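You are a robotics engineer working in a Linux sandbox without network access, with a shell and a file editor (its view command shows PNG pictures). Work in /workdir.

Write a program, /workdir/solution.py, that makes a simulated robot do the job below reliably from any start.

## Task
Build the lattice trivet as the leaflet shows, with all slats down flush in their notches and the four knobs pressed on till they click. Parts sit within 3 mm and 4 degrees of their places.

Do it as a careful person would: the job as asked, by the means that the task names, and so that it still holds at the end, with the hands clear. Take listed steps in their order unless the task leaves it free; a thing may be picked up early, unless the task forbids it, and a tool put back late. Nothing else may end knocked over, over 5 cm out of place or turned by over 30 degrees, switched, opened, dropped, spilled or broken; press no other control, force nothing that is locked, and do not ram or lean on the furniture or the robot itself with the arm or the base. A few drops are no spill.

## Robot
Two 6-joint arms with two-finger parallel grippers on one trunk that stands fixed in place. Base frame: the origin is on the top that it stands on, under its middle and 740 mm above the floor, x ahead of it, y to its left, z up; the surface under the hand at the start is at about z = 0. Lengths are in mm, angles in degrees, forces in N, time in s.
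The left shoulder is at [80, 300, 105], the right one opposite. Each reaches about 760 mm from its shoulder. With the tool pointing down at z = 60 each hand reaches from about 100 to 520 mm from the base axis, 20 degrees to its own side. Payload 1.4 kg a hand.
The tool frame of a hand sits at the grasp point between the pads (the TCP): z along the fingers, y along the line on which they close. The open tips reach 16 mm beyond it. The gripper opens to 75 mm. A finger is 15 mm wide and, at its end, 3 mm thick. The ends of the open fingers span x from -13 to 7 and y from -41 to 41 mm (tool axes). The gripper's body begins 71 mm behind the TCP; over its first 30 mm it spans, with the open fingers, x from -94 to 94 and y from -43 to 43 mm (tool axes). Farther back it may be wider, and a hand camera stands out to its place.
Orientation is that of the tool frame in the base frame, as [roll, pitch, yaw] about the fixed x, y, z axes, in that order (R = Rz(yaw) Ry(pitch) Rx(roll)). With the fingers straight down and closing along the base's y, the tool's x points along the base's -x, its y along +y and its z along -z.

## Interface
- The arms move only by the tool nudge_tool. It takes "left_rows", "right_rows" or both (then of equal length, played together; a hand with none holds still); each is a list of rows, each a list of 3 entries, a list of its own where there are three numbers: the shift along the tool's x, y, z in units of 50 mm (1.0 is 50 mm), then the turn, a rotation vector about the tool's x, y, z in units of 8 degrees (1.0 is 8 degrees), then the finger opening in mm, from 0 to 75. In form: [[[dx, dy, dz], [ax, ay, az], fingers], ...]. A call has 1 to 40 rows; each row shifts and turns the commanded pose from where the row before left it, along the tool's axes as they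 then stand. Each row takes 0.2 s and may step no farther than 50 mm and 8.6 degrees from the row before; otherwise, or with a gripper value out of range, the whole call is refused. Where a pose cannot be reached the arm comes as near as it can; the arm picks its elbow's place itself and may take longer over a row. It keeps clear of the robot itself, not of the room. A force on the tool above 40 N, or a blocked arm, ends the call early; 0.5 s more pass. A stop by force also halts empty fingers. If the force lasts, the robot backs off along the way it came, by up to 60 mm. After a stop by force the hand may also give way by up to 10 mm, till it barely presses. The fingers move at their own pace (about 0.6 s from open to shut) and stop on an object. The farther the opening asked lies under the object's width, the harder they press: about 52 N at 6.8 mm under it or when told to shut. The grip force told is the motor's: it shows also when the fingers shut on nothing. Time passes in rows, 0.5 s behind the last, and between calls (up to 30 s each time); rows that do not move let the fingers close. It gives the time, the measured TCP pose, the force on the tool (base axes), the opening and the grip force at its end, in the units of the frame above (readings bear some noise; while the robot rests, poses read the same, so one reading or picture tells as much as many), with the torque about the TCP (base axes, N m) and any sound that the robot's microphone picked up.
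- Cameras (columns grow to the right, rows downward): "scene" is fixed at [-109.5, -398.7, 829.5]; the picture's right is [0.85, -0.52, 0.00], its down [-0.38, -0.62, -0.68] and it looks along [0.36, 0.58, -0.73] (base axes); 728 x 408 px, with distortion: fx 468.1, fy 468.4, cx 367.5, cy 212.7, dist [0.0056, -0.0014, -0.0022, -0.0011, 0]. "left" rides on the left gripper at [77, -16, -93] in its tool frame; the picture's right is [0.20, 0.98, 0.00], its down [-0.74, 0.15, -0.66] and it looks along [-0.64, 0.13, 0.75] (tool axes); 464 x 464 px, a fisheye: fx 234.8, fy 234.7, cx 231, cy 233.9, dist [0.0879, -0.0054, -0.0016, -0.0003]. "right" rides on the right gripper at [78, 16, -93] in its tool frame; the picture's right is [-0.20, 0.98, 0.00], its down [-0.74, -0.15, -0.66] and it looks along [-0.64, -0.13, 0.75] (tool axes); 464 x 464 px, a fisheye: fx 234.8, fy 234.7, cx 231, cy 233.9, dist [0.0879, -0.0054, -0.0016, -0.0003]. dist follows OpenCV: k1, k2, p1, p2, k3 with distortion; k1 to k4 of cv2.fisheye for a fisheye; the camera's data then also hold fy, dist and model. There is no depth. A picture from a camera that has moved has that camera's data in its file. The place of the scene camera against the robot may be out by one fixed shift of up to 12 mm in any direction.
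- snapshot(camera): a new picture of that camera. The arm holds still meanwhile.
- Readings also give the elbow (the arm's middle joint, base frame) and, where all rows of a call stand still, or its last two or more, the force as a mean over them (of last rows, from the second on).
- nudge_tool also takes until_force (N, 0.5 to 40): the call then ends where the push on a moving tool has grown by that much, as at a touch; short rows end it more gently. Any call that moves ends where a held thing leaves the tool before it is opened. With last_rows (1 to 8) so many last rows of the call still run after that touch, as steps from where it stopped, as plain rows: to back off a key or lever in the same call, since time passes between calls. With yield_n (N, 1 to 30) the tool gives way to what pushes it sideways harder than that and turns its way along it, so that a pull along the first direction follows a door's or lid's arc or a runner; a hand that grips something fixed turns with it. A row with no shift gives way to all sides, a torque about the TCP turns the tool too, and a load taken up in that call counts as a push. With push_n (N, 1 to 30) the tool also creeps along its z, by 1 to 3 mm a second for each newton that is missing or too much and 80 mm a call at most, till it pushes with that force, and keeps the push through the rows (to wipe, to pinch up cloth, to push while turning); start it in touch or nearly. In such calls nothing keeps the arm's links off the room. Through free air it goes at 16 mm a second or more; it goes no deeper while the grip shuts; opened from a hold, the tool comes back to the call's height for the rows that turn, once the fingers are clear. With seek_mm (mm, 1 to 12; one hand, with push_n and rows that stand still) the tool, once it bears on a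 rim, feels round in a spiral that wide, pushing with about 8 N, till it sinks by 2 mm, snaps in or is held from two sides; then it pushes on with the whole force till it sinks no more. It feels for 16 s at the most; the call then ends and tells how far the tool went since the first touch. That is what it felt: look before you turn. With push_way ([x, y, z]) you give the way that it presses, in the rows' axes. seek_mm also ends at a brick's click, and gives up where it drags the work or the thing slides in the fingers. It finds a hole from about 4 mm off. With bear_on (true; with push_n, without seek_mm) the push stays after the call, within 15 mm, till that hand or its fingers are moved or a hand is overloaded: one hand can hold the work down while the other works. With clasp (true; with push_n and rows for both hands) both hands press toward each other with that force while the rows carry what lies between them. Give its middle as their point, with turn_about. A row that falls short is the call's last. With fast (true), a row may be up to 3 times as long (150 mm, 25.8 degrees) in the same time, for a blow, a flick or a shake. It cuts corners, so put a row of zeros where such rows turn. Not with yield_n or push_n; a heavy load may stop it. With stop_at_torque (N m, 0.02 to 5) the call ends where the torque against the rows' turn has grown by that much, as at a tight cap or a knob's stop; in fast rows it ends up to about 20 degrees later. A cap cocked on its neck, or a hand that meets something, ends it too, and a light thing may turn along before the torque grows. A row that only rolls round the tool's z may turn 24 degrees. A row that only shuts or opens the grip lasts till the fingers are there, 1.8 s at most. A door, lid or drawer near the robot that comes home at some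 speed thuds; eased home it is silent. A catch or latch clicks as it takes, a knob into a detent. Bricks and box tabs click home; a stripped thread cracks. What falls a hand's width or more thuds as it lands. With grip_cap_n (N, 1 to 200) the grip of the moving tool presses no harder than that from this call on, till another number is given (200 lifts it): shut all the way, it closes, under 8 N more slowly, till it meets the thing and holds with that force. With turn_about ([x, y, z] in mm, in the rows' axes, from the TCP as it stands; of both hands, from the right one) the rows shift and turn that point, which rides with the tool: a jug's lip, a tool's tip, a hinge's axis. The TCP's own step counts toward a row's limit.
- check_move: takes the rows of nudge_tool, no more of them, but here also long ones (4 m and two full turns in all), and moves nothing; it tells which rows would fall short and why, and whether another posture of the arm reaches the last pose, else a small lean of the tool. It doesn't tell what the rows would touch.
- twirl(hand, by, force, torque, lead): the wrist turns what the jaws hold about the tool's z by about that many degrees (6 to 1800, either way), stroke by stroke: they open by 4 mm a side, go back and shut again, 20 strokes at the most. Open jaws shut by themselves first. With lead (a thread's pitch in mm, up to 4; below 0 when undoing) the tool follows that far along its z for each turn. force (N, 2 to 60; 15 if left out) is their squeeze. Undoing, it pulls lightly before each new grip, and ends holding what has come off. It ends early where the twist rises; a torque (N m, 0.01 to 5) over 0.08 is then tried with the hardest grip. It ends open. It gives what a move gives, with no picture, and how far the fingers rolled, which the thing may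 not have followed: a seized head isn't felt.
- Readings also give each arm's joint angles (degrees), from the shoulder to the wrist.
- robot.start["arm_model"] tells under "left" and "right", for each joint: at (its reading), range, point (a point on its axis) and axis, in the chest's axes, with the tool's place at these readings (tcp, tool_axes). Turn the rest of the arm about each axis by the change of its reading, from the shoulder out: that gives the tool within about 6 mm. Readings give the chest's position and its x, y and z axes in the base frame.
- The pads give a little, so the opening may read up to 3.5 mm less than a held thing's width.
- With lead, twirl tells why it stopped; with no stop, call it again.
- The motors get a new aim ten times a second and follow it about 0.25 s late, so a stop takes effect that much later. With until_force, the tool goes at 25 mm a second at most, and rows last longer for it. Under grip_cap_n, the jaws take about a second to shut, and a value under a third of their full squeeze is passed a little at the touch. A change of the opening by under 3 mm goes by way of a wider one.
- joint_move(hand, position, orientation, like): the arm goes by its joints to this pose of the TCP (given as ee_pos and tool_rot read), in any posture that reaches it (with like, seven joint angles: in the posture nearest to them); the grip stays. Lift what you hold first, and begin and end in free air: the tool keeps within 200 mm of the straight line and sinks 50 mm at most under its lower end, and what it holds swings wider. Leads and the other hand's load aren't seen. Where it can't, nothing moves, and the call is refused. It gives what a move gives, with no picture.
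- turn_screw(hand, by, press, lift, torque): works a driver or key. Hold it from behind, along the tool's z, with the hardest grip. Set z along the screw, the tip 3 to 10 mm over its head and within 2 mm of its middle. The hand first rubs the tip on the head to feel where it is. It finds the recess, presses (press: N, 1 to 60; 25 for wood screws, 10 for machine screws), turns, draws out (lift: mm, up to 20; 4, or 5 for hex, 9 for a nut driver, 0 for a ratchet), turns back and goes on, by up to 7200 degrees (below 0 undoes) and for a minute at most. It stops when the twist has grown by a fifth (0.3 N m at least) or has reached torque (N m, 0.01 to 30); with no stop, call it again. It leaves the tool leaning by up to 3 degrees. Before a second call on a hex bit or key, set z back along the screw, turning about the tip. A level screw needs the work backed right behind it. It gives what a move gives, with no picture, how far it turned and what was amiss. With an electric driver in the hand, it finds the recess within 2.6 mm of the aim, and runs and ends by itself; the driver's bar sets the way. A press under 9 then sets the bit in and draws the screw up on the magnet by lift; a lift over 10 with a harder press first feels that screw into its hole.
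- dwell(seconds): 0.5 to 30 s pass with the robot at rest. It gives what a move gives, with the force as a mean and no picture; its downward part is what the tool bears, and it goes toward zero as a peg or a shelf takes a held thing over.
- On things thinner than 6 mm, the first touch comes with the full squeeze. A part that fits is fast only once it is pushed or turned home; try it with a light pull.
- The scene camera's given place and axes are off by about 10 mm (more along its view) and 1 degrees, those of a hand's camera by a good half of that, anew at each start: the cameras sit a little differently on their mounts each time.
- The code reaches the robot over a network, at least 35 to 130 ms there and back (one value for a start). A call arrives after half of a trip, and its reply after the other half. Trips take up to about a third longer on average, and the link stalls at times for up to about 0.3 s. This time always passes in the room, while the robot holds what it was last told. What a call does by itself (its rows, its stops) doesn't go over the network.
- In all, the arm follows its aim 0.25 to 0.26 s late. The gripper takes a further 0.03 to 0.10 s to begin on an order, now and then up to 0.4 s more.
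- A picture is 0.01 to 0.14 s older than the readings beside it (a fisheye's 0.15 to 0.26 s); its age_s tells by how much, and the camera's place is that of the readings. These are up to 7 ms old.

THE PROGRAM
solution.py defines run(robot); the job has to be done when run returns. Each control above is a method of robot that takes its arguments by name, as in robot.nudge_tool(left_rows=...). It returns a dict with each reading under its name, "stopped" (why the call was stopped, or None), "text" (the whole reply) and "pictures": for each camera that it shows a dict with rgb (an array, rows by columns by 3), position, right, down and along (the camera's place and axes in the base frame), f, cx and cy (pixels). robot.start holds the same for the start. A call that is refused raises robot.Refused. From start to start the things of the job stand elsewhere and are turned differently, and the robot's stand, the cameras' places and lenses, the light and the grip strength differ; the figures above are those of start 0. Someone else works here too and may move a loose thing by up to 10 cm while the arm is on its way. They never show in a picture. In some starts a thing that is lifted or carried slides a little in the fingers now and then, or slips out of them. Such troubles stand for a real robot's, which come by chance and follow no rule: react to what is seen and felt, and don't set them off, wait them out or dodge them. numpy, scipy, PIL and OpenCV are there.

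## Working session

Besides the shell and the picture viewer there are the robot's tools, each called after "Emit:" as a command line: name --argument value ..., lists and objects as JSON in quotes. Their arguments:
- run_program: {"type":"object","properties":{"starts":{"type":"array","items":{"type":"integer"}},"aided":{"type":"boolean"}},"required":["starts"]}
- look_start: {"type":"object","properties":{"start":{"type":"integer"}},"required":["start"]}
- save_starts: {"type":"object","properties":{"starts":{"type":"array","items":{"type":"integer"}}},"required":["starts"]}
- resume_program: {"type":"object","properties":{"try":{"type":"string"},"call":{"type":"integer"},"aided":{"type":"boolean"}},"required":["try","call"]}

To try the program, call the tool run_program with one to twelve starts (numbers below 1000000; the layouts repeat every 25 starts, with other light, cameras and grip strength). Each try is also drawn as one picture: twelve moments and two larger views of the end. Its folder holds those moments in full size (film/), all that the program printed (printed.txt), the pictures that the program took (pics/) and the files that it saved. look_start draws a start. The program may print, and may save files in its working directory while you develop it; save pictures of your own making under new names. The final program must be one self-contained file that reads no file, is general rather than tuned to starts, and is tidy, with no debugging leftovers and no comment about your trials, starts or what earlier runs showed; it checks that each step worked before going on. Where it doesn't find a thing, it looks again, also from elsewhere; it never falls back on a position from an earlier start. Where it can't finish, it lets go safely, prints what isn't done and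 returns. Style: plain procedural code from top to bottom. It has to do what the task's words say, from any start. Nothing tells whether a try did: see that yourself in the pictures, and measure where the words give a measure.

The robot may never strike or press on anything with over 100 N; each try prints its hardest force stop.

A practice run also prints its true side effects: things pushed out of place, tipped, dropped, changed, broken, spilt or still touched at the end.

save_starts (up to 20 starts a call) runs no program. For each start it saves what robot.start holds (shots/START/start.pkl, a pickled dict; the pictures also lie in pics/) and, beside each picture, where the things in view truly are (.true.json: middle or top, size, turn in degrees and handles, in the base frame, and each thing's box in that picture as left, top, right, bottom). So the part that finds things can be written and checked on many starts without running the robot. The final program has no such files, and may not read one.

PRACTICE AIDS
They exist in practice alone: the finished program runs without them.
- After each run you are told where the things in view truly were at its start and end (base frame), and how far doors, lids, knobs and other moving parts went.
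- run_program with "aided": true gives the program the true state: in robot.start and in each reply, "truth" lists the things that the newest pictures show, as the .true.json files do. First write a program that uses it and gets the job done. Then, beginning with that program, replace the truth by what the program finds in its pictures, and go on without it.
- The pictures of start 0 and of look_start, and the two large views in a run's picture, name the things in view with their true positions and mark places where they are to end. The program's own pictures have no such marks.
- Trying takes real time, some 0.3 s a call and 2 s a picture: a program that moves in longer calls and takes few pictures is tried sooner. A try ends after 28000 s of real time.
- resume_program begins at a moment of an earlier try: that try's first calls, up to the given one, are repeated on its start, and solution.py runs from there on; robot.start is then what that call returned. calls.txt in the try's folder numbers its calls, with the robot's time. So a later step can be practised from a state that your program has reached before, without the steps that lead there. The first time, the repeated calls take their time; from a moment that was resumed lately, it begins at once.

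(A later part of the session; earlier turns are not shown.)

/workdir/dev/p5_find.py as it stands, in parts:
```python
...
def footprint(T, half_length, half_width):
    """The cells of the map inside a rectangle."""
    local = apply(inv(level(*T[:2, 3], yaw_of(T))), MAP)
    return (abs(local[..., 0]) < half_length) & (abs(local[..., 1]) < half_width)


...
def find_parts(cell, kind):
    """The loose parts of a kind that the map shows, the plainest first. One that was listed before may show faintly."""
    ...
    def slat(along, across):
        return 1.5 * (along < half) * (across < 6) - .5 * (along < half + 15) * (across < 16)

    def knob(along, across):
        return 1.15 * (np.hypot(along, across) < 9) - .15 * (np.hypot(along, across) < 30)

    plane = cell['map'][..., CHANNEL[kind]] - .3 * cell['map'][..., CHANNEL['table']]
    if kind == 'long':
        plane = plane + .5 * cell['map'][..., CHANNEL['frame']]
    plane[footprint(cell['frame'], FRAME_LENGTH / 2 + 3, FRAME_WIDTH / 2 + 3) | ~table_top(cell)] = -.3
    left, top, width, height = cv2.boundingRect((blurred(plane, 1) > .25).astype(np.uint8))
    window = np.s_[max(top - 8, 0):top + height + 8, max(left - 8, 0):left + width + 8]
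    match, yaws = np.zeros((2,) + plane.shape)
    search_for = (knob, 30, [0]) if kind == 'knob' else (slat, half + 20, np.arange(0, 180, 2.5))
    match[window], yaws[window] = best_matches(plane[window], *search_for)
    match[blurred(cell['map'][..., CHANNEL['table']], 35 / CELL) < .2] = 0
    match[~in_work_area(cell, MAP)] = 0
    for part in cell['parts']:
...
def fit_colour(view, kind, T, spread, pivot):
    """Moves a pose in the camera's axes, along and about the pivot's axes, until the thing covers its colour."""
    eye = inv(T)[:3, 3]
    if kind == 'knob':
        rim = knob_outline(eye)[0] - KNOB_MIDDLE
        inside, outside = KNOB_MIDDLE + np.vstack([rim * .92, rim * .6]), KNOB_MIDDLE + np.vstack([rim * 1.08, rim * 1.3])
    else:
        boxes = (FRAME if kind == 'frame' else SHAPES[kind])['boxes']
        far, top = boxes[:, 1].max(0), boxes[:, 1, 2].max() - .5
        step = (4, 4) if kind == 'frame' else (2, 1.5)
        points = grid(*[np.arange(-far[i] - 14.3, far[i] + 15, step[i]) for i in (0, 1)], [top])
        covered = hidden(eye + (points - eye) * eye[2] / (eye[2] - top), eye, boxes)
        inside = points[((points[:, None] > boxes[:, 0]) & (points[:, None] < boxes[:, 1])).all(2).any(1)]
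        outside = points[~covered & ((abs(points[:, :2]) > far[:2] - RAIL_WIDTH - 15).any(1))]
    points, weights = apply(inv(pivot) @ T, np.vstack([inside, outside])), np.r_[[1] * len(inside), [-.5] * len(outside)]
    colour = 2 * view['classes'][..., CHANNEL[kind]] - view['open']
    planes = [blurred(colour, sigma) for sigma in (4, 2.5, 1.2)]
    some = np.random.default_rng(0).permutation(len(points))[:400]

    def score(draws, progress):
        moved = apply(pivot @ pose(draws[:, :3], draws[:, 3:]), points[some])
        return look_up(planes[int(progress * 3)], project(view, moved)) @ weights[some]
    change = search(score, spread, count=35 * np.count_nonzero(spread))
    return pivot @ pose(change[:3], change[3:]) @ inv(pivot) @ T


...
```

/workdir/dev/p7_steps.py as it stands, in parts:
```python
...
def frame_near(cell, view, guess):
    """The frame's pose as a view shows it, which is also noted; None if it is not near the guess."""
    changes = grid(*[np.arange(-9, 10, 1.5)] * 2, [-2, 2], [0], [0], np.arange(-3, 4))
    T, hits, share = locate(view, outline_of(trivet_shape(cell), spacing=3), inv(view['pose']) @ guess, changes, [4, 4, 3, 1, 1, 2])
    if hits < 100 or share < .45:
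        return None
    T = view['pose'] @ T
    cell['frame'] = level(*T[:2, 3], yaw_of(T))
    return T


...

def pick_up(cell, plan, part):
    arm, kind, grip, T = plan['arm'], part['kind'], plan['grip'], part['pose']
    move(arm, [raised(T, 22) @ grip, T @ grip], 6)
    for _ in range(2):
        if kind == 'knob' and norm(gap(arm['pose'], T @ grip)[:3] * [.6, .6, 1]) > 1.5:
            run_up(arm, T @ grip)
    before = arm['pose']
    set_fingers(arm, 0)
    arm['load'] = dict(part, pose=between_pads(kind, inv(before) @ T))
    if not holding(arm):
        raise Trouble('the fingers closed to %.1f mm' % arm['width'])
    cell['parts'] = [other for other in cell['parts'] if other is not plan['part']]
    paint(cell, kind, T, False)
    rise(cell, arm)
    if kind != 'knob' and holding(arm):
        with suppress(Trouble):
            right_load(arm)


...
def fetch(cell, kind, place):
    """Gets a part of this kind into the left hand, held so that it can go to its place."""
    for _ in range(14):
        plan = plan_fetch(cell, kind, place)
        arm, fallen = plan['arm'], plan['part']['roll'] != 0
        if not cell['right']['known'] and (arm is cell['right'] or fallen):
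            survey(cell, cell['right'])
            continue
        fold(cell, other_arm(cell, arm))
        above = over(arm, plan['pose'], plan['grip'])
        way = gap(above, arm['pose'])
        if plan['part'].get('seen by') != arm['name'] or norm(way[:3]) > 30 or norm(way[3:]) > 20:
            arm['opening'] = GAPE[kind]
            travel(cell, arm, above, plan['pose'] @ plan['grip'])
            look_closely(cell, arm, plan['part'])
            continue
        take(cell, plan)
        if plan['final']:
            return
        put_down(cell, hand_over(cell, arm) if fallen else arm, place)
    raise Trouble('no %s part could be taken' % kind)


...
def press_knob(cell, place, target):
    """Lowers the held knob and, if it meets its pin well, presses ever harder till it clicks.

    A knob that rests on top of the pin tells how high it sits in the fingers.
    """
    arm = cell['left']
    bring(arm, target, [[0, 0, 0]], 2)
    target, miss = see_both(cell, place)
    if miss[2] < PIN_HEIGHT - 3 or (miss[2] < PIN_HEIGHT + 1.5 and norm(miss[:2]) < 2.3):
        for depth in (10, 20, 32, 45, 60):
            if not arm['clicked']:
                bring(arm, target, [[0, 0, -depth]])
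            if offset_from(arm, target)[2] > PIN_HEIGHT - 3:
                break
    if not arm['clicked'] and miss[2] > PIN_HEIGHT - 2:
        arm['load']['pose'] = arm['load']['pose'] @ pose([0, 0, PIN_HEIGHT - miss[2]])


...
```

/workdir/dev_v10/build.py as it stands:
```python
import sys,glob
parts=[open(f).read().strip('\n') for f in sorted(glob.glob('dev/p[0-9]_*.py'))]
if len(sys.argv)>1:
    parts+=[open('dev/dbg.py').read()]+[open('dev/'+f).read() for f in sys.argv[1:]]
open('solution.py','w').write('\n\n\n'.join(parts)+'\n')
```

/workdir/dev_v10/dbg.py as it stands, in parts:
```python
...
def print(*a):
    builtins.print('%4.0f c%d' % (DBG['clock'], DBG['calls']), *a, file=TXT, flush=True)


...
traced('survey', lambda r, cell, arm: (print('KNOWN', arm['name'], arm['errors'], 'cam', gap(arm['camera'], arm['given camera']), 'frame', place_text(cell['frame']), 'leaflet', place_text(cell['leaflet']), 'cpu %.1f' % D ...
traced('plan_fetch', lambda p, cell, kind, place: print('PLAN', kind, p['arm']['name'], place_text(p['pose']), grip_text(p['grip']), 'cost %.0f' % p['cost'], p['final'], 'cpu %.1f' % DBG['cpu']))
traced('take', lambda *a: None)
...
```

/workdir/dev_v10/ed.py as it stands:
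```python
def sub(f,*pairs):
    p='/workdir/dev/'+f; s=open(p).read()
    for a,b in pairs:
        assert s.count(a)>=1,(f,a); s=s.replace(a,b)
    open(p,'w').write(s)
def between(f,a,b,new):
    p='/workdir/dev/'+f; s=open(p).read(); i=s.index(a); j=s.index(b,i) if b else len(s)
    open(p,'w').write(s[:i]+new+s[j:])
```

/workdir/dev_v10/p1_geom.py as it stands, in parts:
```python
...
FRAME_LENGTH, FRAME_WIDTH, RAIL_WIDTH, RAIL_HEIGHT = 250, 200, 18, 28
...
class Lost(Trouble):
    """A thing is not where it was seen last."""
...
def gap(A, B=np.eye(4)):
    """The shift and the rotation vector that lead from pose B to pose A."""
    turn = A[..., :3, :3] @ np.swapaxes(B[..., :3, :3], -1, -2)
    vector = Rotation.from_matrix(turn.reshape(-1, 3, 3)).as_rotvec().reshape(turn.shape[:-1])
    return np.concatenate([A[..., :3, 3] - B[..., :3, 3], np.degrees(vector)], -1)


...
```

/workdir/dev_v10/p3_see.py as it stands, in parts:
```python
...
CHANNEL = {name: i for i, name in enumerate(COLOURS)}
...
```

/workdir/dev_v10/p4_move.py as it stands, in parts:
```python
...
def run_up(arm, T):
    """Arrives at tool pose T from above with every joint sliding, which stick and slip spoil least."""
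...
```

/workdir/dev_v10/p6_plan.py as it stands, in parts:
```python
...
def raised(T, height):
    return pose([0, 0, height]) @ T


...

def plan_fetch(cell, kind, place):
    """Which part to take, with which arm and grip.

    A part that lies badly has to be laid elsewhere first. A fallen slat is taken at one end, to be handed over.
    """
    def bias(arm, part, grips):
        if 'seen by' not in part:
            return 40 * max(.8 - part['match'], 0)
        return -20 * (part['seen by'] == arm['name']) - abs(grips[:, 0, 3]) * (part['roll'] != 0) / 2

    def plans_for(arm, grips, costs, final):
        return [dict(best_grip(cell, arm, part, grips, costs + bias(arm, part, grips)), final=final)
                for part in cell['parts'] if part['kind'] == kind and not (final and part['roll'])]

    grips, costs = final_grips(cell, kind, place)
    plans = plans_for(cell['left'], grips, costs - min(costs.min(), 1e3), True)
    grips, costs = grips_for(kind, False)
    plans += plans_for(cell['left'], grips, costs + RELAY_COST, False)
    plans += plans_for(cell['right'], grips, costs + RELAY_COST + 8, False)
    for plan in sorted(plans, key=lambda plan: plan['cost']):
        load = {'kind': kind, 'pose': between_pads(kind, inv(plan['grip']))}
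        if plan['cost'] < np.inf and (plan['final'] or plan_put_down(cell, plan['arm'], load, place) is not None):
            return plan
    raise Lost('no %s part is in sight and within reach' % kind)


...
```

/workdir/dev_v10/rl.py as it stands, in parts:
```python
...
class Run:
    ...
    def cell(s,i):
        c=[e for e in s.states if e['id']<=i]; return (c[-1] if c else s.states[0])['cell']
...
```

View /workdir/dev/a.png

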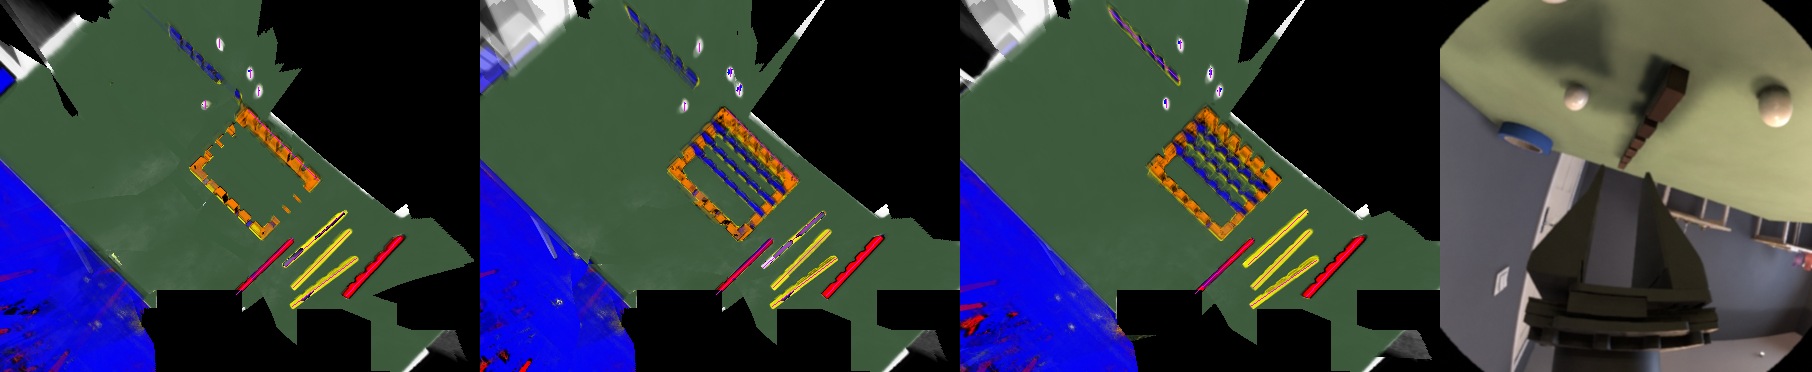

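```bash
cd /workdir; python3 - <<'E'
import sys; sys.path.insert(0,'/workdir/dev')
from ed import *
sub('p5_find.py',("""        plane = plane + .5 * cell['map'][..., CHANNEL['frame']]
""","""        aside = ~footprint(cell['frame'], FRAME_LENGTH / 2 + 25, FRAME_WIDTH / 2 + 25)
        plane = plane + .5 * cell['map'][..., CHANNEL['frame']] * aside
"""))
sub('p6_plan.py',('''def plan_fetch(cell, kind, place):
    """Which part to take, with which arm and grip.
''','''def plan_fetch(cell, kind, place, parts):
    """Which of the parts to take, with which arm and grip; None if none can be taken.
'''),("for part in cell['parts'] if part['kind'] == kind and not (final","for part in parts if part['kind'] == kind and not (final"),
("""    raise Lost('no %s part is in sight and within reach' % kind)
""","    return None\n"))
sub('p7_steps.py',("""        plan = plan_fetch(cell, kind, place)
""","""        plan = plan_fetch(cell, kind, place, cell['parts']) or plan_fetch(cell, kind, place, find_parts(cell, kind))
        if plan is None:
            raise Lost('no %s part is in sight and within reach' % kind)
"""),('(10, 20, 32, 45, 60)','(10, 20, 32, 45)'),
("""    for _ in range(2):
        if kind == 'knob' and norm(gap(arm['pose'], T @ grip)[:3] * [.6, .6, 1]) > 1.5:
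            run_up(arm, T @ grip)
""","""    if kind == 'knob':
        settle(arm, T @ grip)
"""),("def pick_up(cell, plan, part):",'''def settle(arm, T):
    """Brings the tool closer to pose T, above all in height: fingertips that jut out keep a knob from clicking home."""
    aim = T
    for _ in range(3):
        miss = gap(arm['pose'], T)[:3]
        if norm(miss * [.6, .6, 1]) > 1.5:
            aim = raised(aim, -miss[2] / 2)
            run_up(arm, aim)


def pick_up(cell, plan, part):'''))
sub('dbg.py',("lambda p, cell, kind, place: print('PLAN'","lambda p, cell, kind, place, parts: p and print('PLAN'"))
E
python3 dev/build.py x_all.py; export OMP_NUM_THREADS=1 OPENBLAS_NUM_THREADS=1; timeout 500 python3 dev/fake.py 20 1 2>&1 | tail -4 | cut -c1-200; python3 dev/build.py x_all.py
```

```text
layout 20  done 13/13 clock 696 pics 122 cpu 53 | 
```

Emit:
run_program --starts '[316,319,320,324,401,402,404,413,422,423,416,449]' --aided true

```text
start 316: the program ran to its end; ended at 1032 s after 621 calls; force stops 0; side effects: none; picture: runs/032_start316/film.png
truly, at the start (base frame, mm): trivet frame middle [365.0, 179.0, 18.0], turned -133.0 degrees; long slat middle [490.0, 438.0, 10.0], turned -131.0 degrees; long slat middle [390.0, 461.0, 10.0], turned -137.0 degrees; long slat middle [543.0, 390.0, 10.0], turned -144.0 degrees; long slat middle [606.0, 357.0, 10.0], turned -134.0 degrees; short slat middle [217.0, -106.0, 10.0], turned -41.0 degrees; short slat middle [256.0, 46.0, 10.0], turned -44.0 degrees; short slat middle [229.0, 13.0, 10.0], turned -47.0 degrees; short slat middle [169.0, -157.0, 10.0], turned -57.0 degrees; short slat middle [175.0, 9.0, 10.0], turned -51.0 degrees; corner knob middle [684.0, 375.0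, 11.0], turned 40.0 degrees; corner knob middle [638.0, 330.0, 11.0], turned 38.0 degrees; corner knob middle [581.0, 277.0, 11.0], turned 32.0 degrees; corner knob middle [557.0, 243.0, 11.0], turned 53.0 degrees; art brush middle [258.0, -416.0, 125.0], turned -20.0 degrees; tall glass middle [240.0, -422.0, 75.0], turned -115.0 degrees
truly, at the end (base frame, mm): trivet frame middle [365.0, 179.0, 18.0], turned -133.0 degrees; long slat middle [405.0, 143.0, 18.0], turned -133.0 degrees; long slat middle [325.0, 216.0, 18.0], turned -133.0 degrees; long slat middle [378.0, 167.0, 18.0], turned -133.0 degrees; long slat middle [352.0, 191.0, 18.0], turned -133.0 degrees; short slat middle [416.0, 235.0, 18.0], turned -43.0 degrees; short slat middle [339.0, 151.0, 18.0], turned -43.0 degrees; short slat middle [365.0, 179.0, 18.0], turned -43.0 degrees; short slat middle [391.0, 207.0, 18.0], turned -42.0 degrees; short slat middle [313.0, 123.0, 18.0], turned -43.0 degrees; corner knob middle [221.0, 157.0, 39.0], turned -124.0 degrees; corner knob middle [355.0, 34.0, 39.0], turned -28.0 degrees; corner knob middle [375.0, 325.0, 39.0], turned -27.0 degrees; corner knob middle [509.0, 202.0, 39.0], turned 47.0 degrees; art brush middle [258.0, -416.0, 125.0], turned -20.0 degrees; art brush middle [261.0, -429.0, 126.0], turned -17.0 degrees

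start 319: the program ran to its end; ended at 771 s after 448 calls; force stops 0; side effects: none; picture: runs/032_start319/film.png
truly, at the start (base frame, mm): trivet frame middle [271.0, 173.0, 18.0], turned -95.0 degrees; long slat middle [132.0, 462.0, 10.0], turned -87.0 degrees; long slat middle [199.0, 466.0, 10.0], turned -86.0 degrees; long slat middle [271.0, 465.0, 10.0], turned -86.0 degrees; long slat middle [326.0, 498.0, 10.0], turned -90.0 degrees; short slat middle [336.0, -117.0, 10.0], turned -3.0 degrees; short slat middle [258.0, 1.0, 10.0], turned 2.0 degrees; short slat middle [279.0, -43.0, 10.0], turned -2.0 degrees; short slat middle [269.0, -180.0, 10.0], turned -18.0 degrees; short slat middle [314.0, -80.0, 10.0], turned 3.0 degrees; corner knob middle [400.0, 545.0, 11.0], turned 80.0 degrees; corner knob middle [414.0, 383.0, 11.0], turned 70.0 degrees; corner knob middle [374.0, 424.0, 11.0], turned 89.0 degrees; corner knob middle [439.0, 342.0, 11.0], turned 91.0 degrees; tall glass middle [618.0, -329.0, 75.0], turned -70.0 degrees
truly, at the end (base frame, mm): trivet frame middle [271.0, 173.0, 18.0], turned -95.0 degrees; long slat middle [218.0, 178.0, 18.0], turned 85.0 degrees; long slat middle [325.0, 168.0, 18.0], turned 85.0 degrees; long slat middle [290.0, 171.0, 18.0], turned 85.0 degrees; long slat middle [254.0, 174.0, 18.0], turned 85.0 degrees; short slat middle [278.0, 249.0, 18.0], turned -5.0 degrees; short slat middle [268.0, 135.0, 18.0], turned -5.0 degrees; short slat middle [265.0, 97.0, 18.0], turned -5.0 degrees; short slat middle [275.0, 211.0, 18.0], turned -5.0 degrees; short slat middle [271.0, 173.0, 18.0], turned -5.0 degrees; corner knob middle [352.0, 51.0, 39.0], turned 7.0 degrees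; corner knob middle [372.0, 279.0, 39.0], turned -20.0 degrees; corner knob middle [191.0, 295.0, 39.0], turned 49.0 degrees; corner knob middle [171.0, 67.0, 39.0], turned 45.0 degrees; leaflet middle [570.0, 146.0, 133.0], turned -90.0 degrees; art brush middle [627.0, -311.0, 125.0], turned 25.0 degrees

start 320: the program ran to its end; ended at 877 s after 492 calls; force stops 0; side effects: none; picture: runs/032_start320/film.png
truly, at the start (base frame, mm): trivet frame middle [387.0, 161.0, 18.0], turned -135.0 degrees; long slat middle [325.0, 434.0, 10.0], turned -107.0 degrees; long slat middle [411.0, 380.0, 10.0], turned -138.0 degrees; long slat middle [527.0, 420.0, 10.0], turned -135.0 degrees; long slat middle [670.0, 280.0, 10.0], turned -135.0 degrees; short slat middle [123.0, -7.0, 10.0], turned -53.0 degrees; short slat middle [159.0, 140.0, 10.0], turned -47.0 degrees; short slat middle [228.0, 15.0, 10.0], turned -49.0 degrees; short slat middle [160.0, -129.0, 10.0], turned -43.0 degrees; short slat middle [179.0, -2.0, 10.0], turned -45.0 degrees; corner knob middle [716.0, 241.0, 11.0], turned 58.0 degrees; corner knob middle [643.0, 168.0, 11.0], turned 66.0 degrees; corner knob middle [601.0, 145.0, 11.0], turned 51.0 degrees; corner knob middle [568.0, 278.0, 11.0], turned 56.0 degrees; art brush middle [258.0, -416.0, 125.0], turned -20.0 degrees; art brush middle [261.0, -429.0, 126.0], turned -17.0 degrees
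truly, at the end (base frame, mm): trivet frame middle [387.0, 161.0, 18.0], turned -135.0 degrees; long slat middle [425.0, 123.0, 18.0], turned -135.0 degrees; long slat middle [400.0, 148.0, 18.0], turned -135.0 degrees; long slat middle [375.0, 174.0, 18.0], turned -135.0 degrees; long slat middle [349.0, 200.0, 18.0], turned -135.0 degrees; short slat middle [441.0, 215.0, 18.0], turned -45.0 degrees; short slat middle [360.0, 134.0, 18.0], turned -45.0 degrees; short slat middle [333.0, 107.0, 18.0], turned -45.0 degrees; short slat middle [414.0, 188.0, 18.0], turned -45.0 degrees; short slat middle [387.0, 161.0, 18.0], turned -45.0 degrees; corner knob middle [242.0, 145.0, 39.0], turned 111.0 degrees; corner knob middle [370.0, 16.0, 39.0], turned 56.0 degrees; corner knob middle [532.0, 177.0, 39.0], turned 42.0 degrees; corner knob middle [404.0, 306.0, 39.0], turned 175.0 degrees; art brush middle [258.0, -416.0, 125.0], turned -20.0 degrees; art brush middle [261.0, -429.0, 126.0], turned -17.0 degrees

start 324: the program ran to its end; ended at 761 s after 418 calls; force stops 0; side effects: none; picture: runs/032_start324/film.png
truly, at the start (base frame, mm): trivet frame middle [372.0, 172.0, 18.0], turned -136.0 degrees; long slat middle [347.0, 410.0, 10.0], turned -121.0 degrees; long slat middle [525.0, 469.0, 10.0], turned -126.0 degrees; long slat middle [552.0, 400.0, 10.0], turned -129.0 degrees; long slat middle [609.0, 373.0, 10.0], turned -137.0 degrees; short slat middle [144.0, -40.0, 10.0], turned -45.0 degrees; short slat middle [262.0, 55.0, 10.0], turned -40.0 degrees; short slat middle [184.0, 62.0, 10.0], turned -48.0 degrees; short slat middle [117.0, -126.0, 10.0], turned -14.0 degrees; short slat middle [191.0, -36.0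, 10.0], turned -47.0 degrees; corner knob middle [729.0, 310.0, 11.0], turned 6.0 degrees; corner knob middle [660.0, 270.0, 11.0], turned 28.0 degrees; corner knob middle [608.0, 316.0, 11.0], turned 39.0 degrees; corner knob middle [549.0, 254.0, 11.0], turned 29.0 degrees; art brush middle [258.0, -416.0, 125.0], turned -20.0 degrees; art brush middle [261.0, -429.0, 126.0], turned -17.0 degrees
truly, at the end (base frame, mm): trivet frame middle [372.0, 171.0, 18.0], turned -136.0 degrees; long slat middle [409.0, 132.0, 18.0], turned -136.0 degrees; long slat middle [384.0, 158.0, 18.0], turned -136.0 degrees; long slat middle [359.0, 184.0, 18.0], turned -136.0 degrees; long slat middle [334.0, 210.0, 18.0], turned -136.0 degrees; short slat middle [426.0, 224.0, 18.0], turned -46.0 degrees; short slat middle [344.0, 145.0, 18.0], turned -46.0 degrees; short slat middle [317.0, 118.0, 18.0], turned -46.0 degrees; short slat middle [399.0, 197.0, 18.0], turned -46.0 degrees; short slat middle [372.0, 171.0, 18.0], turned -46.0 degrees; corner knob middle [716.0, 312.0, 11.0], turned -4.0 degrees; corner knob middle [509.0, 271.0, 11.0], turned -10.0 degrees; corner knob middle [517.0, 184.0, 39.0], turned 41.0 degrees; corner knob middle [391.0, 316.0, 39.0], turned 134.0 degrees; art brush middle [258.0, -416.0, 125.0], turned -20.0 degrees; art brush middle [261.0, -429.0, 126.0], turned -17.0 degrees

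start 401: the program ran to its end; ended at 832 s after 484 calls; force stops 0; side effects: none; picture: runs/032_start401/film.png
truly, at the start (base frame, mm): trivet frame middle [322.0, 195.0, 18.0], turned -137.0 degrees; long slat middle [394.0, 498.0, 10.0], turned -157.0 degrees; long slat middle [508.0, 470.0, 10.0], turned -126.0 degrees; long slat middle [530.0, 378.0, 10.0], turned -132.0 degrees; long slat middle [600.0, 384.0, 10.0], turned -131.0 degrees; short slat middle [108.0, 6.0, 10.0], turned -43.0 degrees; short slat middle [219.0, 68.0, 10.0], turned -48.0 degrees; short slat middle [208.0, 34.0, 10.0], turned -45.0 degrees; short slat middle [170.0, -158.0, 10.0], turned -40.0 degrees; short slat middle [214.0, -39.0, 10.0], turned -52.0 degrees; corner knob middle [712.0, 337.0, 11.0], turned 34.0 degrees; corner knob middle [613.0, 330.0, 11.0], turned 47.0 degrees; corner knob middle [583.0, 291.0, 11.0], turned 44.0 degrees; corner knob middle [548.0, 235.0, 11.0], turned 52.0 degrees; art brush middle [258.0, -416.0, 125.0], turned -20.0 degrees; art brush middle [261.0, -429.0, 126.0], turned -17.0 degrees
truly, at the end (base frame, mm): trivet frame middle [321.0, 195.0, 18.0], turned -137.0 degrees; long slat middle [358.0, 155.0, 18.0], turned -137.0 degrees; long slat middle [334.0, 181.0, 18.0], turned -137.0 degrees; long slat middle [310.0, 208.0, 18.0], turned -137.0 degrees; long slat middle [285.0, 234.0, 18.0], turned -137.0 degrees; short slat middle [377.0, 246.0, 18.0], turned -47.0 degrees; short slat middle [294.0, 169.0, 18.0], turned -47.0 degrees; short slat middle [322.0, 195.0, 18.0], turned -47.0 degrees; short slat middle [350.0, 220.0, 18.0], turned 133.0 degrees; short slat middle [266.0, 143.0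, 18.0], turned -47.0 degrees; corner knob middle [176.0, 184.0, 39.0], turned 42.0 degrees; corner knob middle [299.0, 50.0, 39.0], turned -39.0 degrees; corner knob middle [467.0, 205.0, 39.0], turned 13.0 degrees; corner knob middle [344.0, 339.0, 39.0], turned 94.0 degrees; art brush middle [258.0, -416.0, 125.0], turned -20.0 degrees; art brush middle [261.0, -429.0, 126.0], turned -17.0 degrees

start 402: the program ran to its end; ended at 1283 s after 792 calls; force stops 4, the hardest at 46 N; side effects: none; picture: runs/032_start402/film.png
truly, at the start (base frame, mm): trivet frame middle [344.0, 180.0, 18.0], turned -132.0 degrees; long slat middle [398.0, 487.0, 10.0], turned -134.0 degrees; long slat middle [481.0, 457.0, 10.0], turned -121.0 degrees; long slat middle [521.0, 406.0, 10.0], turned -137.0 degrees; long slat middle [583.0, 384.0, 10.0], turned -137.0 degrees; short slat middle [140.0, -15.0, 10.0], turned -39.0 degrees; short slat middle [243.0, 56.0, 10.0], turned -43.0 degrees; short slat middle [212.0, 16.0, 10.0], turned -41.0 degrees; short slat middle [129.0, -105.0, 10.0], turned -60.0 degrees; short slat middle [177.0, 3.0, 10.0], turned -45.0 degrees; corner knob middle [683.0, 353.0, 11.0], turned 28.0 degrees; corner knob middle [672.0, 302.0, 11.0], turned 52.0 degrees; corner knob middle [612.0, 300.0, 11.0], turned 62.0 degrees; corner knob middle [528.0, 231.0, 11.0], turned 35.0 degrees; art brush middle [258.0, -416.0, 125.0], turned -20.0 degrees; art brush middle [261.0, -429.0, 126.0], turned -17.0 degrees
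truly, at the end (base frame, mm): trivet frame middle [342.0, 182.0, 18.0], turned -132.0 degrees; long slat middle [383.0, 146.0, 18.0], turned -132.0 degrees; long slat middle [356.0, 170.0, 18.0], turned -132.0 degrees; long slat middle [329.0, 194.0, 18.0], turned -132.0 degrees; long slat middle [301.0, 220.0, 32.0], turned -132.0 degrees; short slat middle [140.0, -15.0, 10.0], turned -39.0 degrees; short slat middle [243.0, 56.0, 10.0], turned -43.0 degrees; short slat middle [212.0, 16.0, 10.0], turned -41.0 degrees; short slat middle [129.0, -105.0, 10.0], turned -60.0 degrees; short slat middle [177.0, 3.0, 10.0], turned -45.0 degrees; corner knob middle [683.0, 353.0, 11.0], turned 28.0 degrees; corner knob middle [672.0, 302.0, 11.0], turned 52.0 degrees; corner knob middle [612.0, 300.0, 11.0], turned 62.0 degrees; corner knob middle [528.0, 231.0, 11.0], turned 35.0 degrees; art brush middle [258.0, -416.0, 125.0], turned -20.0 degrees; art brush middle [261.0, -429.0, 126.0], turned -17.0 degrees

start 404: the program ran to its end; ended at 925 s after 530 calls; force stops 0; side effects: none; picture: runs/032_start404/film.png
truly, at the start (base frame, mm): trivet frame middle [375.0, 175.0, 18.0], turned -137.0 degrees; long slat middle [381.0, 410.0, 10.0], turned -149.0 degrees; long slat middle [517.0, 452.0, 10.0], turned -131.0 degrees; long slat middle [530.0, 410.0, 10.0], turned -134.0 degrees; long slat middle [601.0, 403.0, 10.0], turned -138.0 degrees; short slat middle [70.0, 54.0, 10.0], turned -51.0 degrees; short slat middle [262.0, 47.0, 10.0], turned -48.0 degrees; short slat middle [220.0, 17.0, 10.0], turned -39.0 degrees; short slat middle [209.0, -154.0, 10.0], turned -12.0 degrees; short slat middle [177.0, 3.0, 10.0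], turned -45.0 degrees; corner knob middle [636.0, 367.0, 11.0], turned 22.0 degrees; corner knob middle [685.0, 253.0, 11.0], turned 48.0 degrees; corner knob middle [578.0, 308.0, 11.0], turned 41.0 degrees; corner knob middle [485.0, 299.0, 11.0], turned 26.0 degrees; art brush middle [258.0, -416.0, 125.0], turned -20.0 degrees; art brush middle [261.0, -429.0, 126.0], turned -17.0 degrees
truly, at the end (base frame, mm): trivet frame middle [375.0, 175.0, 18.0], turned -137.0 degrees; long slat middle [411.0, 136.0, 18.0], turned -137.0 degrees; long slat middle [387.0, 162.0, 18.0], turned -137.0 degrees; long slat middle [363.0, 188.0, 18.0], turned -137.0 degrees; long slat middle [338.0, 215.0, 18.0], turned -137.0 degrees; short slat middle [431.0, 227.0, 18.0], turned -47.0 degrees; short slat middle [347.0, 150.0, 18.0], turned -47.0 degrees; short slat middle [319.0, 124.0, 18.0], turned -47.0 degrees; short slat middle [403.0, 201.0, 18.0], turned 133.0 degrees; short slat middle [375.0, 175.0, 18.0], turned -47.0 degrees; corner knob middle [353.0, 31.0, 39.0], turned -22.0 degrees; corner knob middle [230.0, 165.0, 39.0], turned 109.0 degrees; corner knob middle [397.0, 320.0, 39.0], turned -5.0 degrees; corner knob middle [521.0, 186.0, 39.0], turned 16.0 degrees; art brush middle [258.0, -416.0, 125.0], turned -20.0 degrees; art brush middle [261.0, -429.0, 126.0], turned -17.0 degrees

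start 413: the program ran to its end; ended at 803 s after 470 calls; force stops 0; side effects: none; picture: runs/032_start413/film.png
truly, at the start (base frame, mm): trivet frame middle [335.0, 194.0, 18.0], turned -127.0 degrees; long slat middle [457.0, 491.0, 10.0], turned -104.0 degrees; long slat middle [531.0, 416.0, 10.0], turned -135.0 degrees; long slat middle [549.0, 384.0, 10.0], turned -136.0 degrees; long slat middle [612.0, 381.0, 10.0], turned -139.0 degrees; short slat middle [103.0, 10.0, 10.0], turned -46.0 degrees; short slat middle [237.0, 53.0, 10.0], turned -43.0 degrees; short slat middle [223.0, 15.0, 10.0], turned -44.0 degrees; short slat middle [149.0, -149.0, 10.0], turned -73.0 degrees; short slat middle [190.0, -23.0, 10.0], turned -45.0 degrees; corner knob middle [728.0, 277.0, 11.0], turned 59.0 degrees; corner knob middle [642.0, 297.0, 11.0], turned 52.0 degrees; corner knob middle [646.0, 217.0, 11.0], turned 12.0 degrees; corner knob middle [546.0, 162.0, 11.0], turned 31.0 degrees; art brush middle [258.0, -416.0, 125.0], turned -20.0 degrees; art brush middle [261.0, -429.0, 126.0], turned -17.0 degrees
truly, at the end (base frame, mm): trivet frame middle [335.0, 194.0, 18.0], turned -127.0 degrees; long slat middle [378.0, 161.0, 18.0], turned -127.0 degrees; long slat middle [349.0, 183.0, 18.0], turned -127.0 degrees; long slat middle [321.0, 205.0, 18.0], turned -127.0 degrees; long slat middle [292.0, 227.0, 18.0], turned -127.0 degrees; short slat middle [381.0, 255.0, 18.0], turned -37.0 degrees; short slat middle [312.0, 164.0, 18.0], turned -37.0 degrees; short slat middle [289.0, 133.0, 18.0], turned -37.0 degrees; short slat middle [358.0, 224.0, 18.0], turned -37.0 degrees; short slat middle [335.0, 194.0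, 18.0], turned -37.0 degrees; corner knob middle [194.0, 158.0, 39.0], turned 87.0 degrees; corner knob middle [476.0, 230.0, 39.0], turned 31.0 degrees; corner knob middle [339.0, 48.0, 39.0], turned 51.0 degrees; corner knob middle [331.0, 340.0, 39.0], turned 169.0 degrees; art brush middle [258.0, -416.0, 125.0], turned -20.0 degrees; art brush middle [261.0, -429.0, 126.0], turned -17.0 degrees

start 422: the program ran to its end; ended at 743 s after 423 calls; force stops 0; side effects: none; picture: runs/032_start422/film.png
truly, at the start (base frame, mm): trivet frame middle [343.0, 202.0, 18.0], turned -131.0 degrees; long slat middle [380.0, 481.0, 10.0], turned -118.0 degrees; long slat middle [527.0, 424.0, 10.0], turned -137.0 degrees; long slat middle [485.0, 455.0, 10.0], turned -137.0 degrees; long slat middle [575.0, 408.0, 10.0], turned -129.0 degrees; short slat middle [147.0, -14.0, 10.0], turned -48.0 degrees; short slat middle [210.0, 93.0, 10.0], turned -48.0 degrees; short slat middle [234.0, 10.0, 10.0], turned -43.0 degrees; short slat middle [132.0, -89.0, 10.0], turned -63.0 degrees; short slat middle [185.0, 6.0, 10.0], turned -49.0 degrees; corner knob middle [713.0, 313.0, 11.0], turned 57.0 degrees; corner knob middle [504.0, 268.0, 11.0], turned 55.0 degrees; corner knob middle [581.0, 308.0, 11.0], turned 8.0 degrees; corner knob middle [542.0, 239.0, 11.0], turned 31.0 degrees; art brush middle [258.0, -416.0, 125.0], turned -20.0 degrees; art brush middle [261.0, -429.0, 126.0], turned -17.0 degrees
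truly, at the end (base frame, mm): trivet frame middle [345.0, 202.0, 18.0], turned -131.0 degrees; long slat middle [385.0, 166.0, 18.0], turned -131.0 degrees; long slat middle [331.0, 214.0, 18.0], turned -131.0 degrees; long slat middle [358.0, 190.0, 18.0], turned -131.0 degrees; long slat middle [304.0, 237.0, 18.0], turned -131.0 degrees; short slat middle [394.0, 259.0, 18.0], turned -41.0 degrees; short slat middle [319.0, 173.0, 18.0], turned -41.0 degrees; short slat middle [294.0, 145.0, 18.0], turned -41.0 degrees; short slat middle [370.0, 230.0, 18.0], turned -41.0 degrees; short slat middle [344.0, 202.0, 18.0], turned -41.0 degrees; corner knob middle [201.0, 175.0, 39.0], turned 103.0 degrees; corner knob middle [351.0, 348.0, 39.0], turned 55.0 degrees; corner knob middle [488.0, 228.0, 39.0], turned -28.0 degrees; corner knob middle [339.0, 56.0, 39.0], turned -40.0 degrees; art brush middle [258.0, -416.0, 125.0], turned -20.0 degrees; art brush middle [261.0, -429.0, 126.0], turned -17.0 degrees

start 423: the program ran to its end; ended at 839 s after 494 calls; force stops 0; side effects: none; picture: runs/032_start423/film.png
truly, at the start (base frame, mm): trivet frame middle [327.0, 196.0, 18.0], turned -140.0 degrees; long slat middle [477.0, 452.0, 10.0], turned -131.0 degrees; long slat middle [507.0, 408.0, 10.0], turned -138.0 degrees; long slat middle [581.0, 409.0, 10.0], turned -135.0 degrees; long slat middle [622.0, 269.0, 10.0], turned -133.0 degrees; short slat middle [185.0, -58.0, 10.0], turned -42.0 degrees; short slat middle [204.0, 84.0, 10.0], turned -47.0 degrees; short slat middle [208.0, 34.0, 10.0], turned -45.0 degrees; short slat middle [146.0, -136.0, 10.0], turned -28.0 degrees; short slat middle [141.0,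 36.0, 10.0], turned -45.0 degrees; corner knob middle [659.0, 366.0, 11.0], turned 62.0 degrees; corner knob middle [497.0, 269.0, 11.0], turned 14.0 degrees; corner knob middle [577.0, 339.0, 11.0], turned 18.0 degrees; corner knob middle [552.0, 291.0, 11.0], turned 33.0 degrees; art brush middle [258.0, -416.0, 125.0], turned -20.0 degrees; art brush middle [261.0, -429.0, 126.0], turned -17.0 degrees
truly, at the end (base frame, mm): trivet frame middle [328.0, 196.0, 18.0], turned -140.0 degrees; long slat middle [362.0, 154.0, 18.0], turned -141.0 degrees; long slat middle [339.0, 182.0, 18.0], turned -141.0 degrees; long slat middle [316.0, 210.0, 18.0], turned -141.0 degrees; long slat middle [293.0, 237.0, 18.0], turned -141.0 degrees; short slat middle [386.0, 244.0, 18.0], turned -50.0 degrees; short slat middle [298.0, 172.0, 18.0], turned -50.0 degrees; short slat middle [269.0, 147.0, 18.0], turned -50.0 degrees; short slat middle [357.0, 220.0, 18.0], turned -50.0 degrees; short slat middle [328.0, 196.0, 18.0], turned -50.0 degrees; corner knob middle [182.0, 193.0, 39.0], turned 53.0 degrees; corner knob middle [358.0, 338.0, 39.0], turned 125.0 degrees; corner knob middle [298.0, 53.0, 39.0], turned -89.0 degrees; corner knob middle [474.0, 198.0, 39.0], turned 20.0 degrees; art brush middle [258.0, -416.0, 125.0], turned -20.0 degrees; art brush middle [261.0, -429.0, 126.0], turned -17.0 degrees

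start 416: the program ran to its end; ended at 877 s after 493 calls; force stops 0; side effects: none; picture: runs/032_start416/film.png
truly, at the start (base frame, mm): trivet frame middle [365.0, 179.0, 18.0], turned -133.0 degrees; long slat middle [490.0, 438.0, 10.0], turned -131.0 degrees; long slat middle [390.0, 461.0, 10.0], turned -137.0 degrees; long slat middle [543.0, 390.0, 10.0], turned -144.0 degrees; long slat middle [606.0, 357.0, 10.0], turned -134.0 degrees; short slat middle [217.0, -106.0, 10.0], turned -41.0 degrees; short slat middle [256.0, 46.0, 10.0], turned -44.0 degrees; short slat middle [229.0, 13.0, 10.0], turned -47.0 degrees; short slat middle [169.0, -157.0, 10.0], turned -57.0 degrees; short slat middle [175.0, 9.0, 10.0], turned -51.0 degrees; corner knob middle [684.0, 375.0, 11.0], turned 40.0 degrees; corner knob middle [638.0, 330.0, 11.0], turned 38.0 degrees; corner knob middle [581.0, 277.0, 11.0], turned 32.0 degrees; corner knob middle [557.0, 243.0, 11.0], turned 53.0 degrees; art brush middle [258.0, -416.0, 125.0], turned -20.0 degrees; tall glass middle [240.0, -422.0, 75.0], turned -115.0 degrees
truly, at the end (base frame, mm): trivet frame middle [314.0, 195.0, 18.0], turned -134.0 degrees; long slat middle [326.0, 182.0, 18.0], turned -134.0 degrees; long slat middle [352.0, 157.0, 18.0], turned -134.0 degrees; long slat middle [301.0, 208.0, 18.0], turned -134.0 degrees; long slat middle [275.0, 233.0, 18.0], turned -134.0 degrees; short slat middle [367.0, 249.0, 18.0], turned -44.0 degrees; short slat middle [287.0, 168.0, 18.0], turned -44.0 degrees; short slat middle [261.0, 141.0, 18.0], turned -44.0 degrees; short slat middle [340.0, 223.0, 18.0], turned -44.0 degrees; short slat middle [314.0, 195.0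, 18.0], turned -44.0 degrees; corner knob middle [169.0, 177.0, 39.0], turned -106.0 degrees; corner knob middle [299.0, 50.0, 39.0], turned 61.0 degrees; corner knob middle [458.0, 213.0, 39.0], turned -5.0 degrees; corner knob middle [328.0, 340.0, 39.0], turned 177.0 degrees; art brush middle [258.0, -416.0, 125.0], turned -20.0 degrees; art brush middle [261.0, -429.0, 126.0], turned -17.0 degrees

start 449: the program ran to its end; ended at 810 s after 472 calls; force stops 0; side effects: none; picture: runs/032_start449/film.png
truly, at the start (base frame, mm): trivet frame middle [372.0, 172.0, 18.0], turned -136.0 degrees; long slat middle [347.0, 410.0, 10.0], turned -121.0 degrees; long slat middle [525.0, 469.0, 10.0], turned -126.0 degrees; long slat middle [552.0, 400.0, 10.0], turned -129.0 degrees; long slat middle [609.0, 373.0, 10.0], turned -137.0 degrees; short slat middle [144.0, -40.0, 10.0], turned -45.0 degrees; short slat middle [262.0, 55.0, 10.0], turned -40.0 degrees; short slat middle [184.0, 62.0, 10.0], turned -48.0 degrees; short slat middle [117.0, -126.0, 10.0], turned -14.0 degrees; short slat middle [191.0, -36.0, 10.0], turned -47.0 degrees; corner knob middle [729.0, 310.0, 11.0], turned 6.0 degrees; corner knob middle [660.0, 270.0, 11.0], turned 28.0 degrees; corner knob middle [608.0, 316.0, 11.0], turned 39.0 degrees; corner knob middle [549.0, 254.0, 11.0], turned 29.0 degrees; art brush middle [258.0, -416.0, 125.0], turned -20.0 degrees; art brush middle [261.0, -429.0, 126.0], turned -17.0 degrees
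truly, at the end (base frame, mm): trivet frame middle [373.0, 171.0, 18.0], turned -136.0 degrees; long slat middle [410.0, 133.0, 18.0], turned -136.0 degrees; long slat middle [385.0, 159.0, 18.0], turned -136.0 degrees; long slat middle [360.0, 184.0, 18.0], turned -136.0 degrees; long slat middle [335.0, 210.0, 18.0], turned -136.0 degrees; short slat middle [427.0, 224.0, 18.0], turned -46.0 degrees; short slat middle [345.0, 145.0, 18.0], turned -46.0 degrees; short slat middle [318.0, 119.0, 18.0], turned -46.0 degrees; short slat middle [400.0, 198.0, 18.0], turned -46.0 degrees; short slat middle [372.0, 171.0, 18.0], turned -46.0 degrees; corner knob middle [227.0, 158.0, 39.0], turned 34.0 degrees; corner knob middle [354.0, 27.0, 39.0], turned -109.0 degrees; corner knob middle [518.0, 186.0, 40.0], turned 41.0 degrees; corner knob middle [391.0, 316.0, 39.0], turned 134.0 degrees; art brush middle [258.0, -416.0, 125.0], turned -20.0 degrees; art brush middle [261.0, -429.0, 126.0], turned -17.0 degrees
```

```bash
cd /workdir; cat > dev/ov.sh <<'E'
#!/bin/bash
for d in runs/$1_start*; do echo $d $(grep -c BUILT $d/log.txt) $(grep -h REVIEWED $d/log.txt); grep -h "part: \|Error" $d/log.txt | cut -c1-110; done
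E
chmod +x dev/ov.sh; dev/ov.sh 032; python3 /tmp/t66.py 032
```

```text
runs/032_start316 13 1032 c621 REVIEWED 13
  62 c36 long part: the long part has gone
 523 c326 pale part: the move was cut short: stopped in row 9 (left hand): the held thing left the tool; the c
runs/032_start319 13 771 c448 REVIEWED 13
 163 c90 long part: the long part has gone
runs/032_start320 13 877 c492 REVIEWED 13
 277 c163 long part: the long part has gone
 492 c289 red part: the part cannot reach its place as it is held
runs/032_start324 11 761 c418 REVIEWED 11
 683 c384 knob part: the knob part has gone
 708 c396 knob part: the fingers closed to 0.2 mm
 737 c410 knob part: there is no free spot on the table
 737 c410 knob part: there is no free spot on the table
 737 c410 knob part: there is no free spot on the table
 737 c410 knob part: there is no free spot on the table
 737 c410 knob part: there is no free spot on the table
 737 c410 knob part: there is no free spot on the table
 737 c410 knob part: there is no free spot on the table
 737 c410 knob part: there is no free spot on the table
 737 c410 knob part: there is no free spot on the table
 737 c410 knob part: there is no free spot on the table
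 737 c410 knob part: there is no free spot on the table
 737 c410 knob part: there is no free spot on the table
runs/032_start401 13 832 c484 REVIEWED 13
 483 c293 red part: the move was cut short: stopped in row 11 (left hand): the held thing left the tool; the c
runs/032_start402 3 1283 c792 REVIEWED 3
 424 c261 long part: the move was cut short: stopped in row 11 (left hand): the held thing left the tool; the 
 428 c266 long part: no long part is in sight and within reach
 497 c312 long part: no long part is in sight and within reach
 568 c355 long part: no long part is in sight and within reach
 659 c409 long part: no long part is in sight and within reach
 742 c459 long part: no long part is in sight and within reach
 810 c502 long part: no long part is in sight and within reach
 899 c556 long part: no long part is in sight and within reach
 969 c601 long part: no long part is in sight and within reach
1038 c644 long part: no long part is in sight and within reach
1115 c693 long part: no long part is in sight and within reach
1202 c744 long part: no long part is in sight and within reach
1270 c787 long part: no long part is in sight and within reach
runs/032_start404 13 925 c530 REVIEWED 13
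runs/032_start413 13 802 c470 REVIEWED 13
runs/032_start416 13 877 c493 REVIEWED 13
  78 c44 long part: the frame has been moved
runs/032_start422 13 742 c423 REVIEWED 13
runs/032_start423 13 839 c494 REVIEWED 13
runs/032_start449 13 810 c472 REVIEWED 13
 362 c223 pale part: the move was cut short: stopped in row 9 (left hand): the held thing left the tool; the c
316 0.3>-2.0 -0.3>-1.6 -0.0>0.1 # 0.4>2.0 0.7>-0.4 # 0.1>-0.6 # -0.6>-0.3 #
319 0.3>-0.3 # 0.5>-0.4 # 0.5>1.0 # 0.4>-0.5 #
320 -0.3>-2.0 -0.3>-0.6 # -0.1>0.4 # 0.5>0.0 # 0.3>0.3 #
324 0.1>-0.6 # 0.1>-0.6 # 0.4>0.7 # -0.3>-0.4 #
401 0.4>0.2 # 0.1>-0.5 # 0.1>0.1 # -0.1>-0.1 #
402 -0.4>-1.4 -0.0>-0.6 # -0.0>-0.3 # -0.3>-0.0 # 0.7>1.4
404 -0.6>-0.6 # -0.3>-0.4 # 0.4>-0.0 # 0.3>0.7 #
413 0.5>0.2 # -0.4>-1.5 -0.4>0.1 # 0.2>0.5 # -0.3>-0.0 #
416 -0.3>-1.0 # 0.2>-0.6 # -0.0>0.2 # -0.3>-0.2 #
422 0.3>-1.0 # -0.4>-1.4 -0.0>0.2 # 0.4>-0.1 # -0.3>-0.3 #
423 0.2>-0.9 # -0.2>-1.3 0.3>1.4 -0.1>0.1 # 0.4>-0.6 # -0.2>-0.2 #
449 0.2>0.1 # 0.3>-0.7 # 0.1>-1.1 -0.1>0.6 # 0.2>-0.1 #
```

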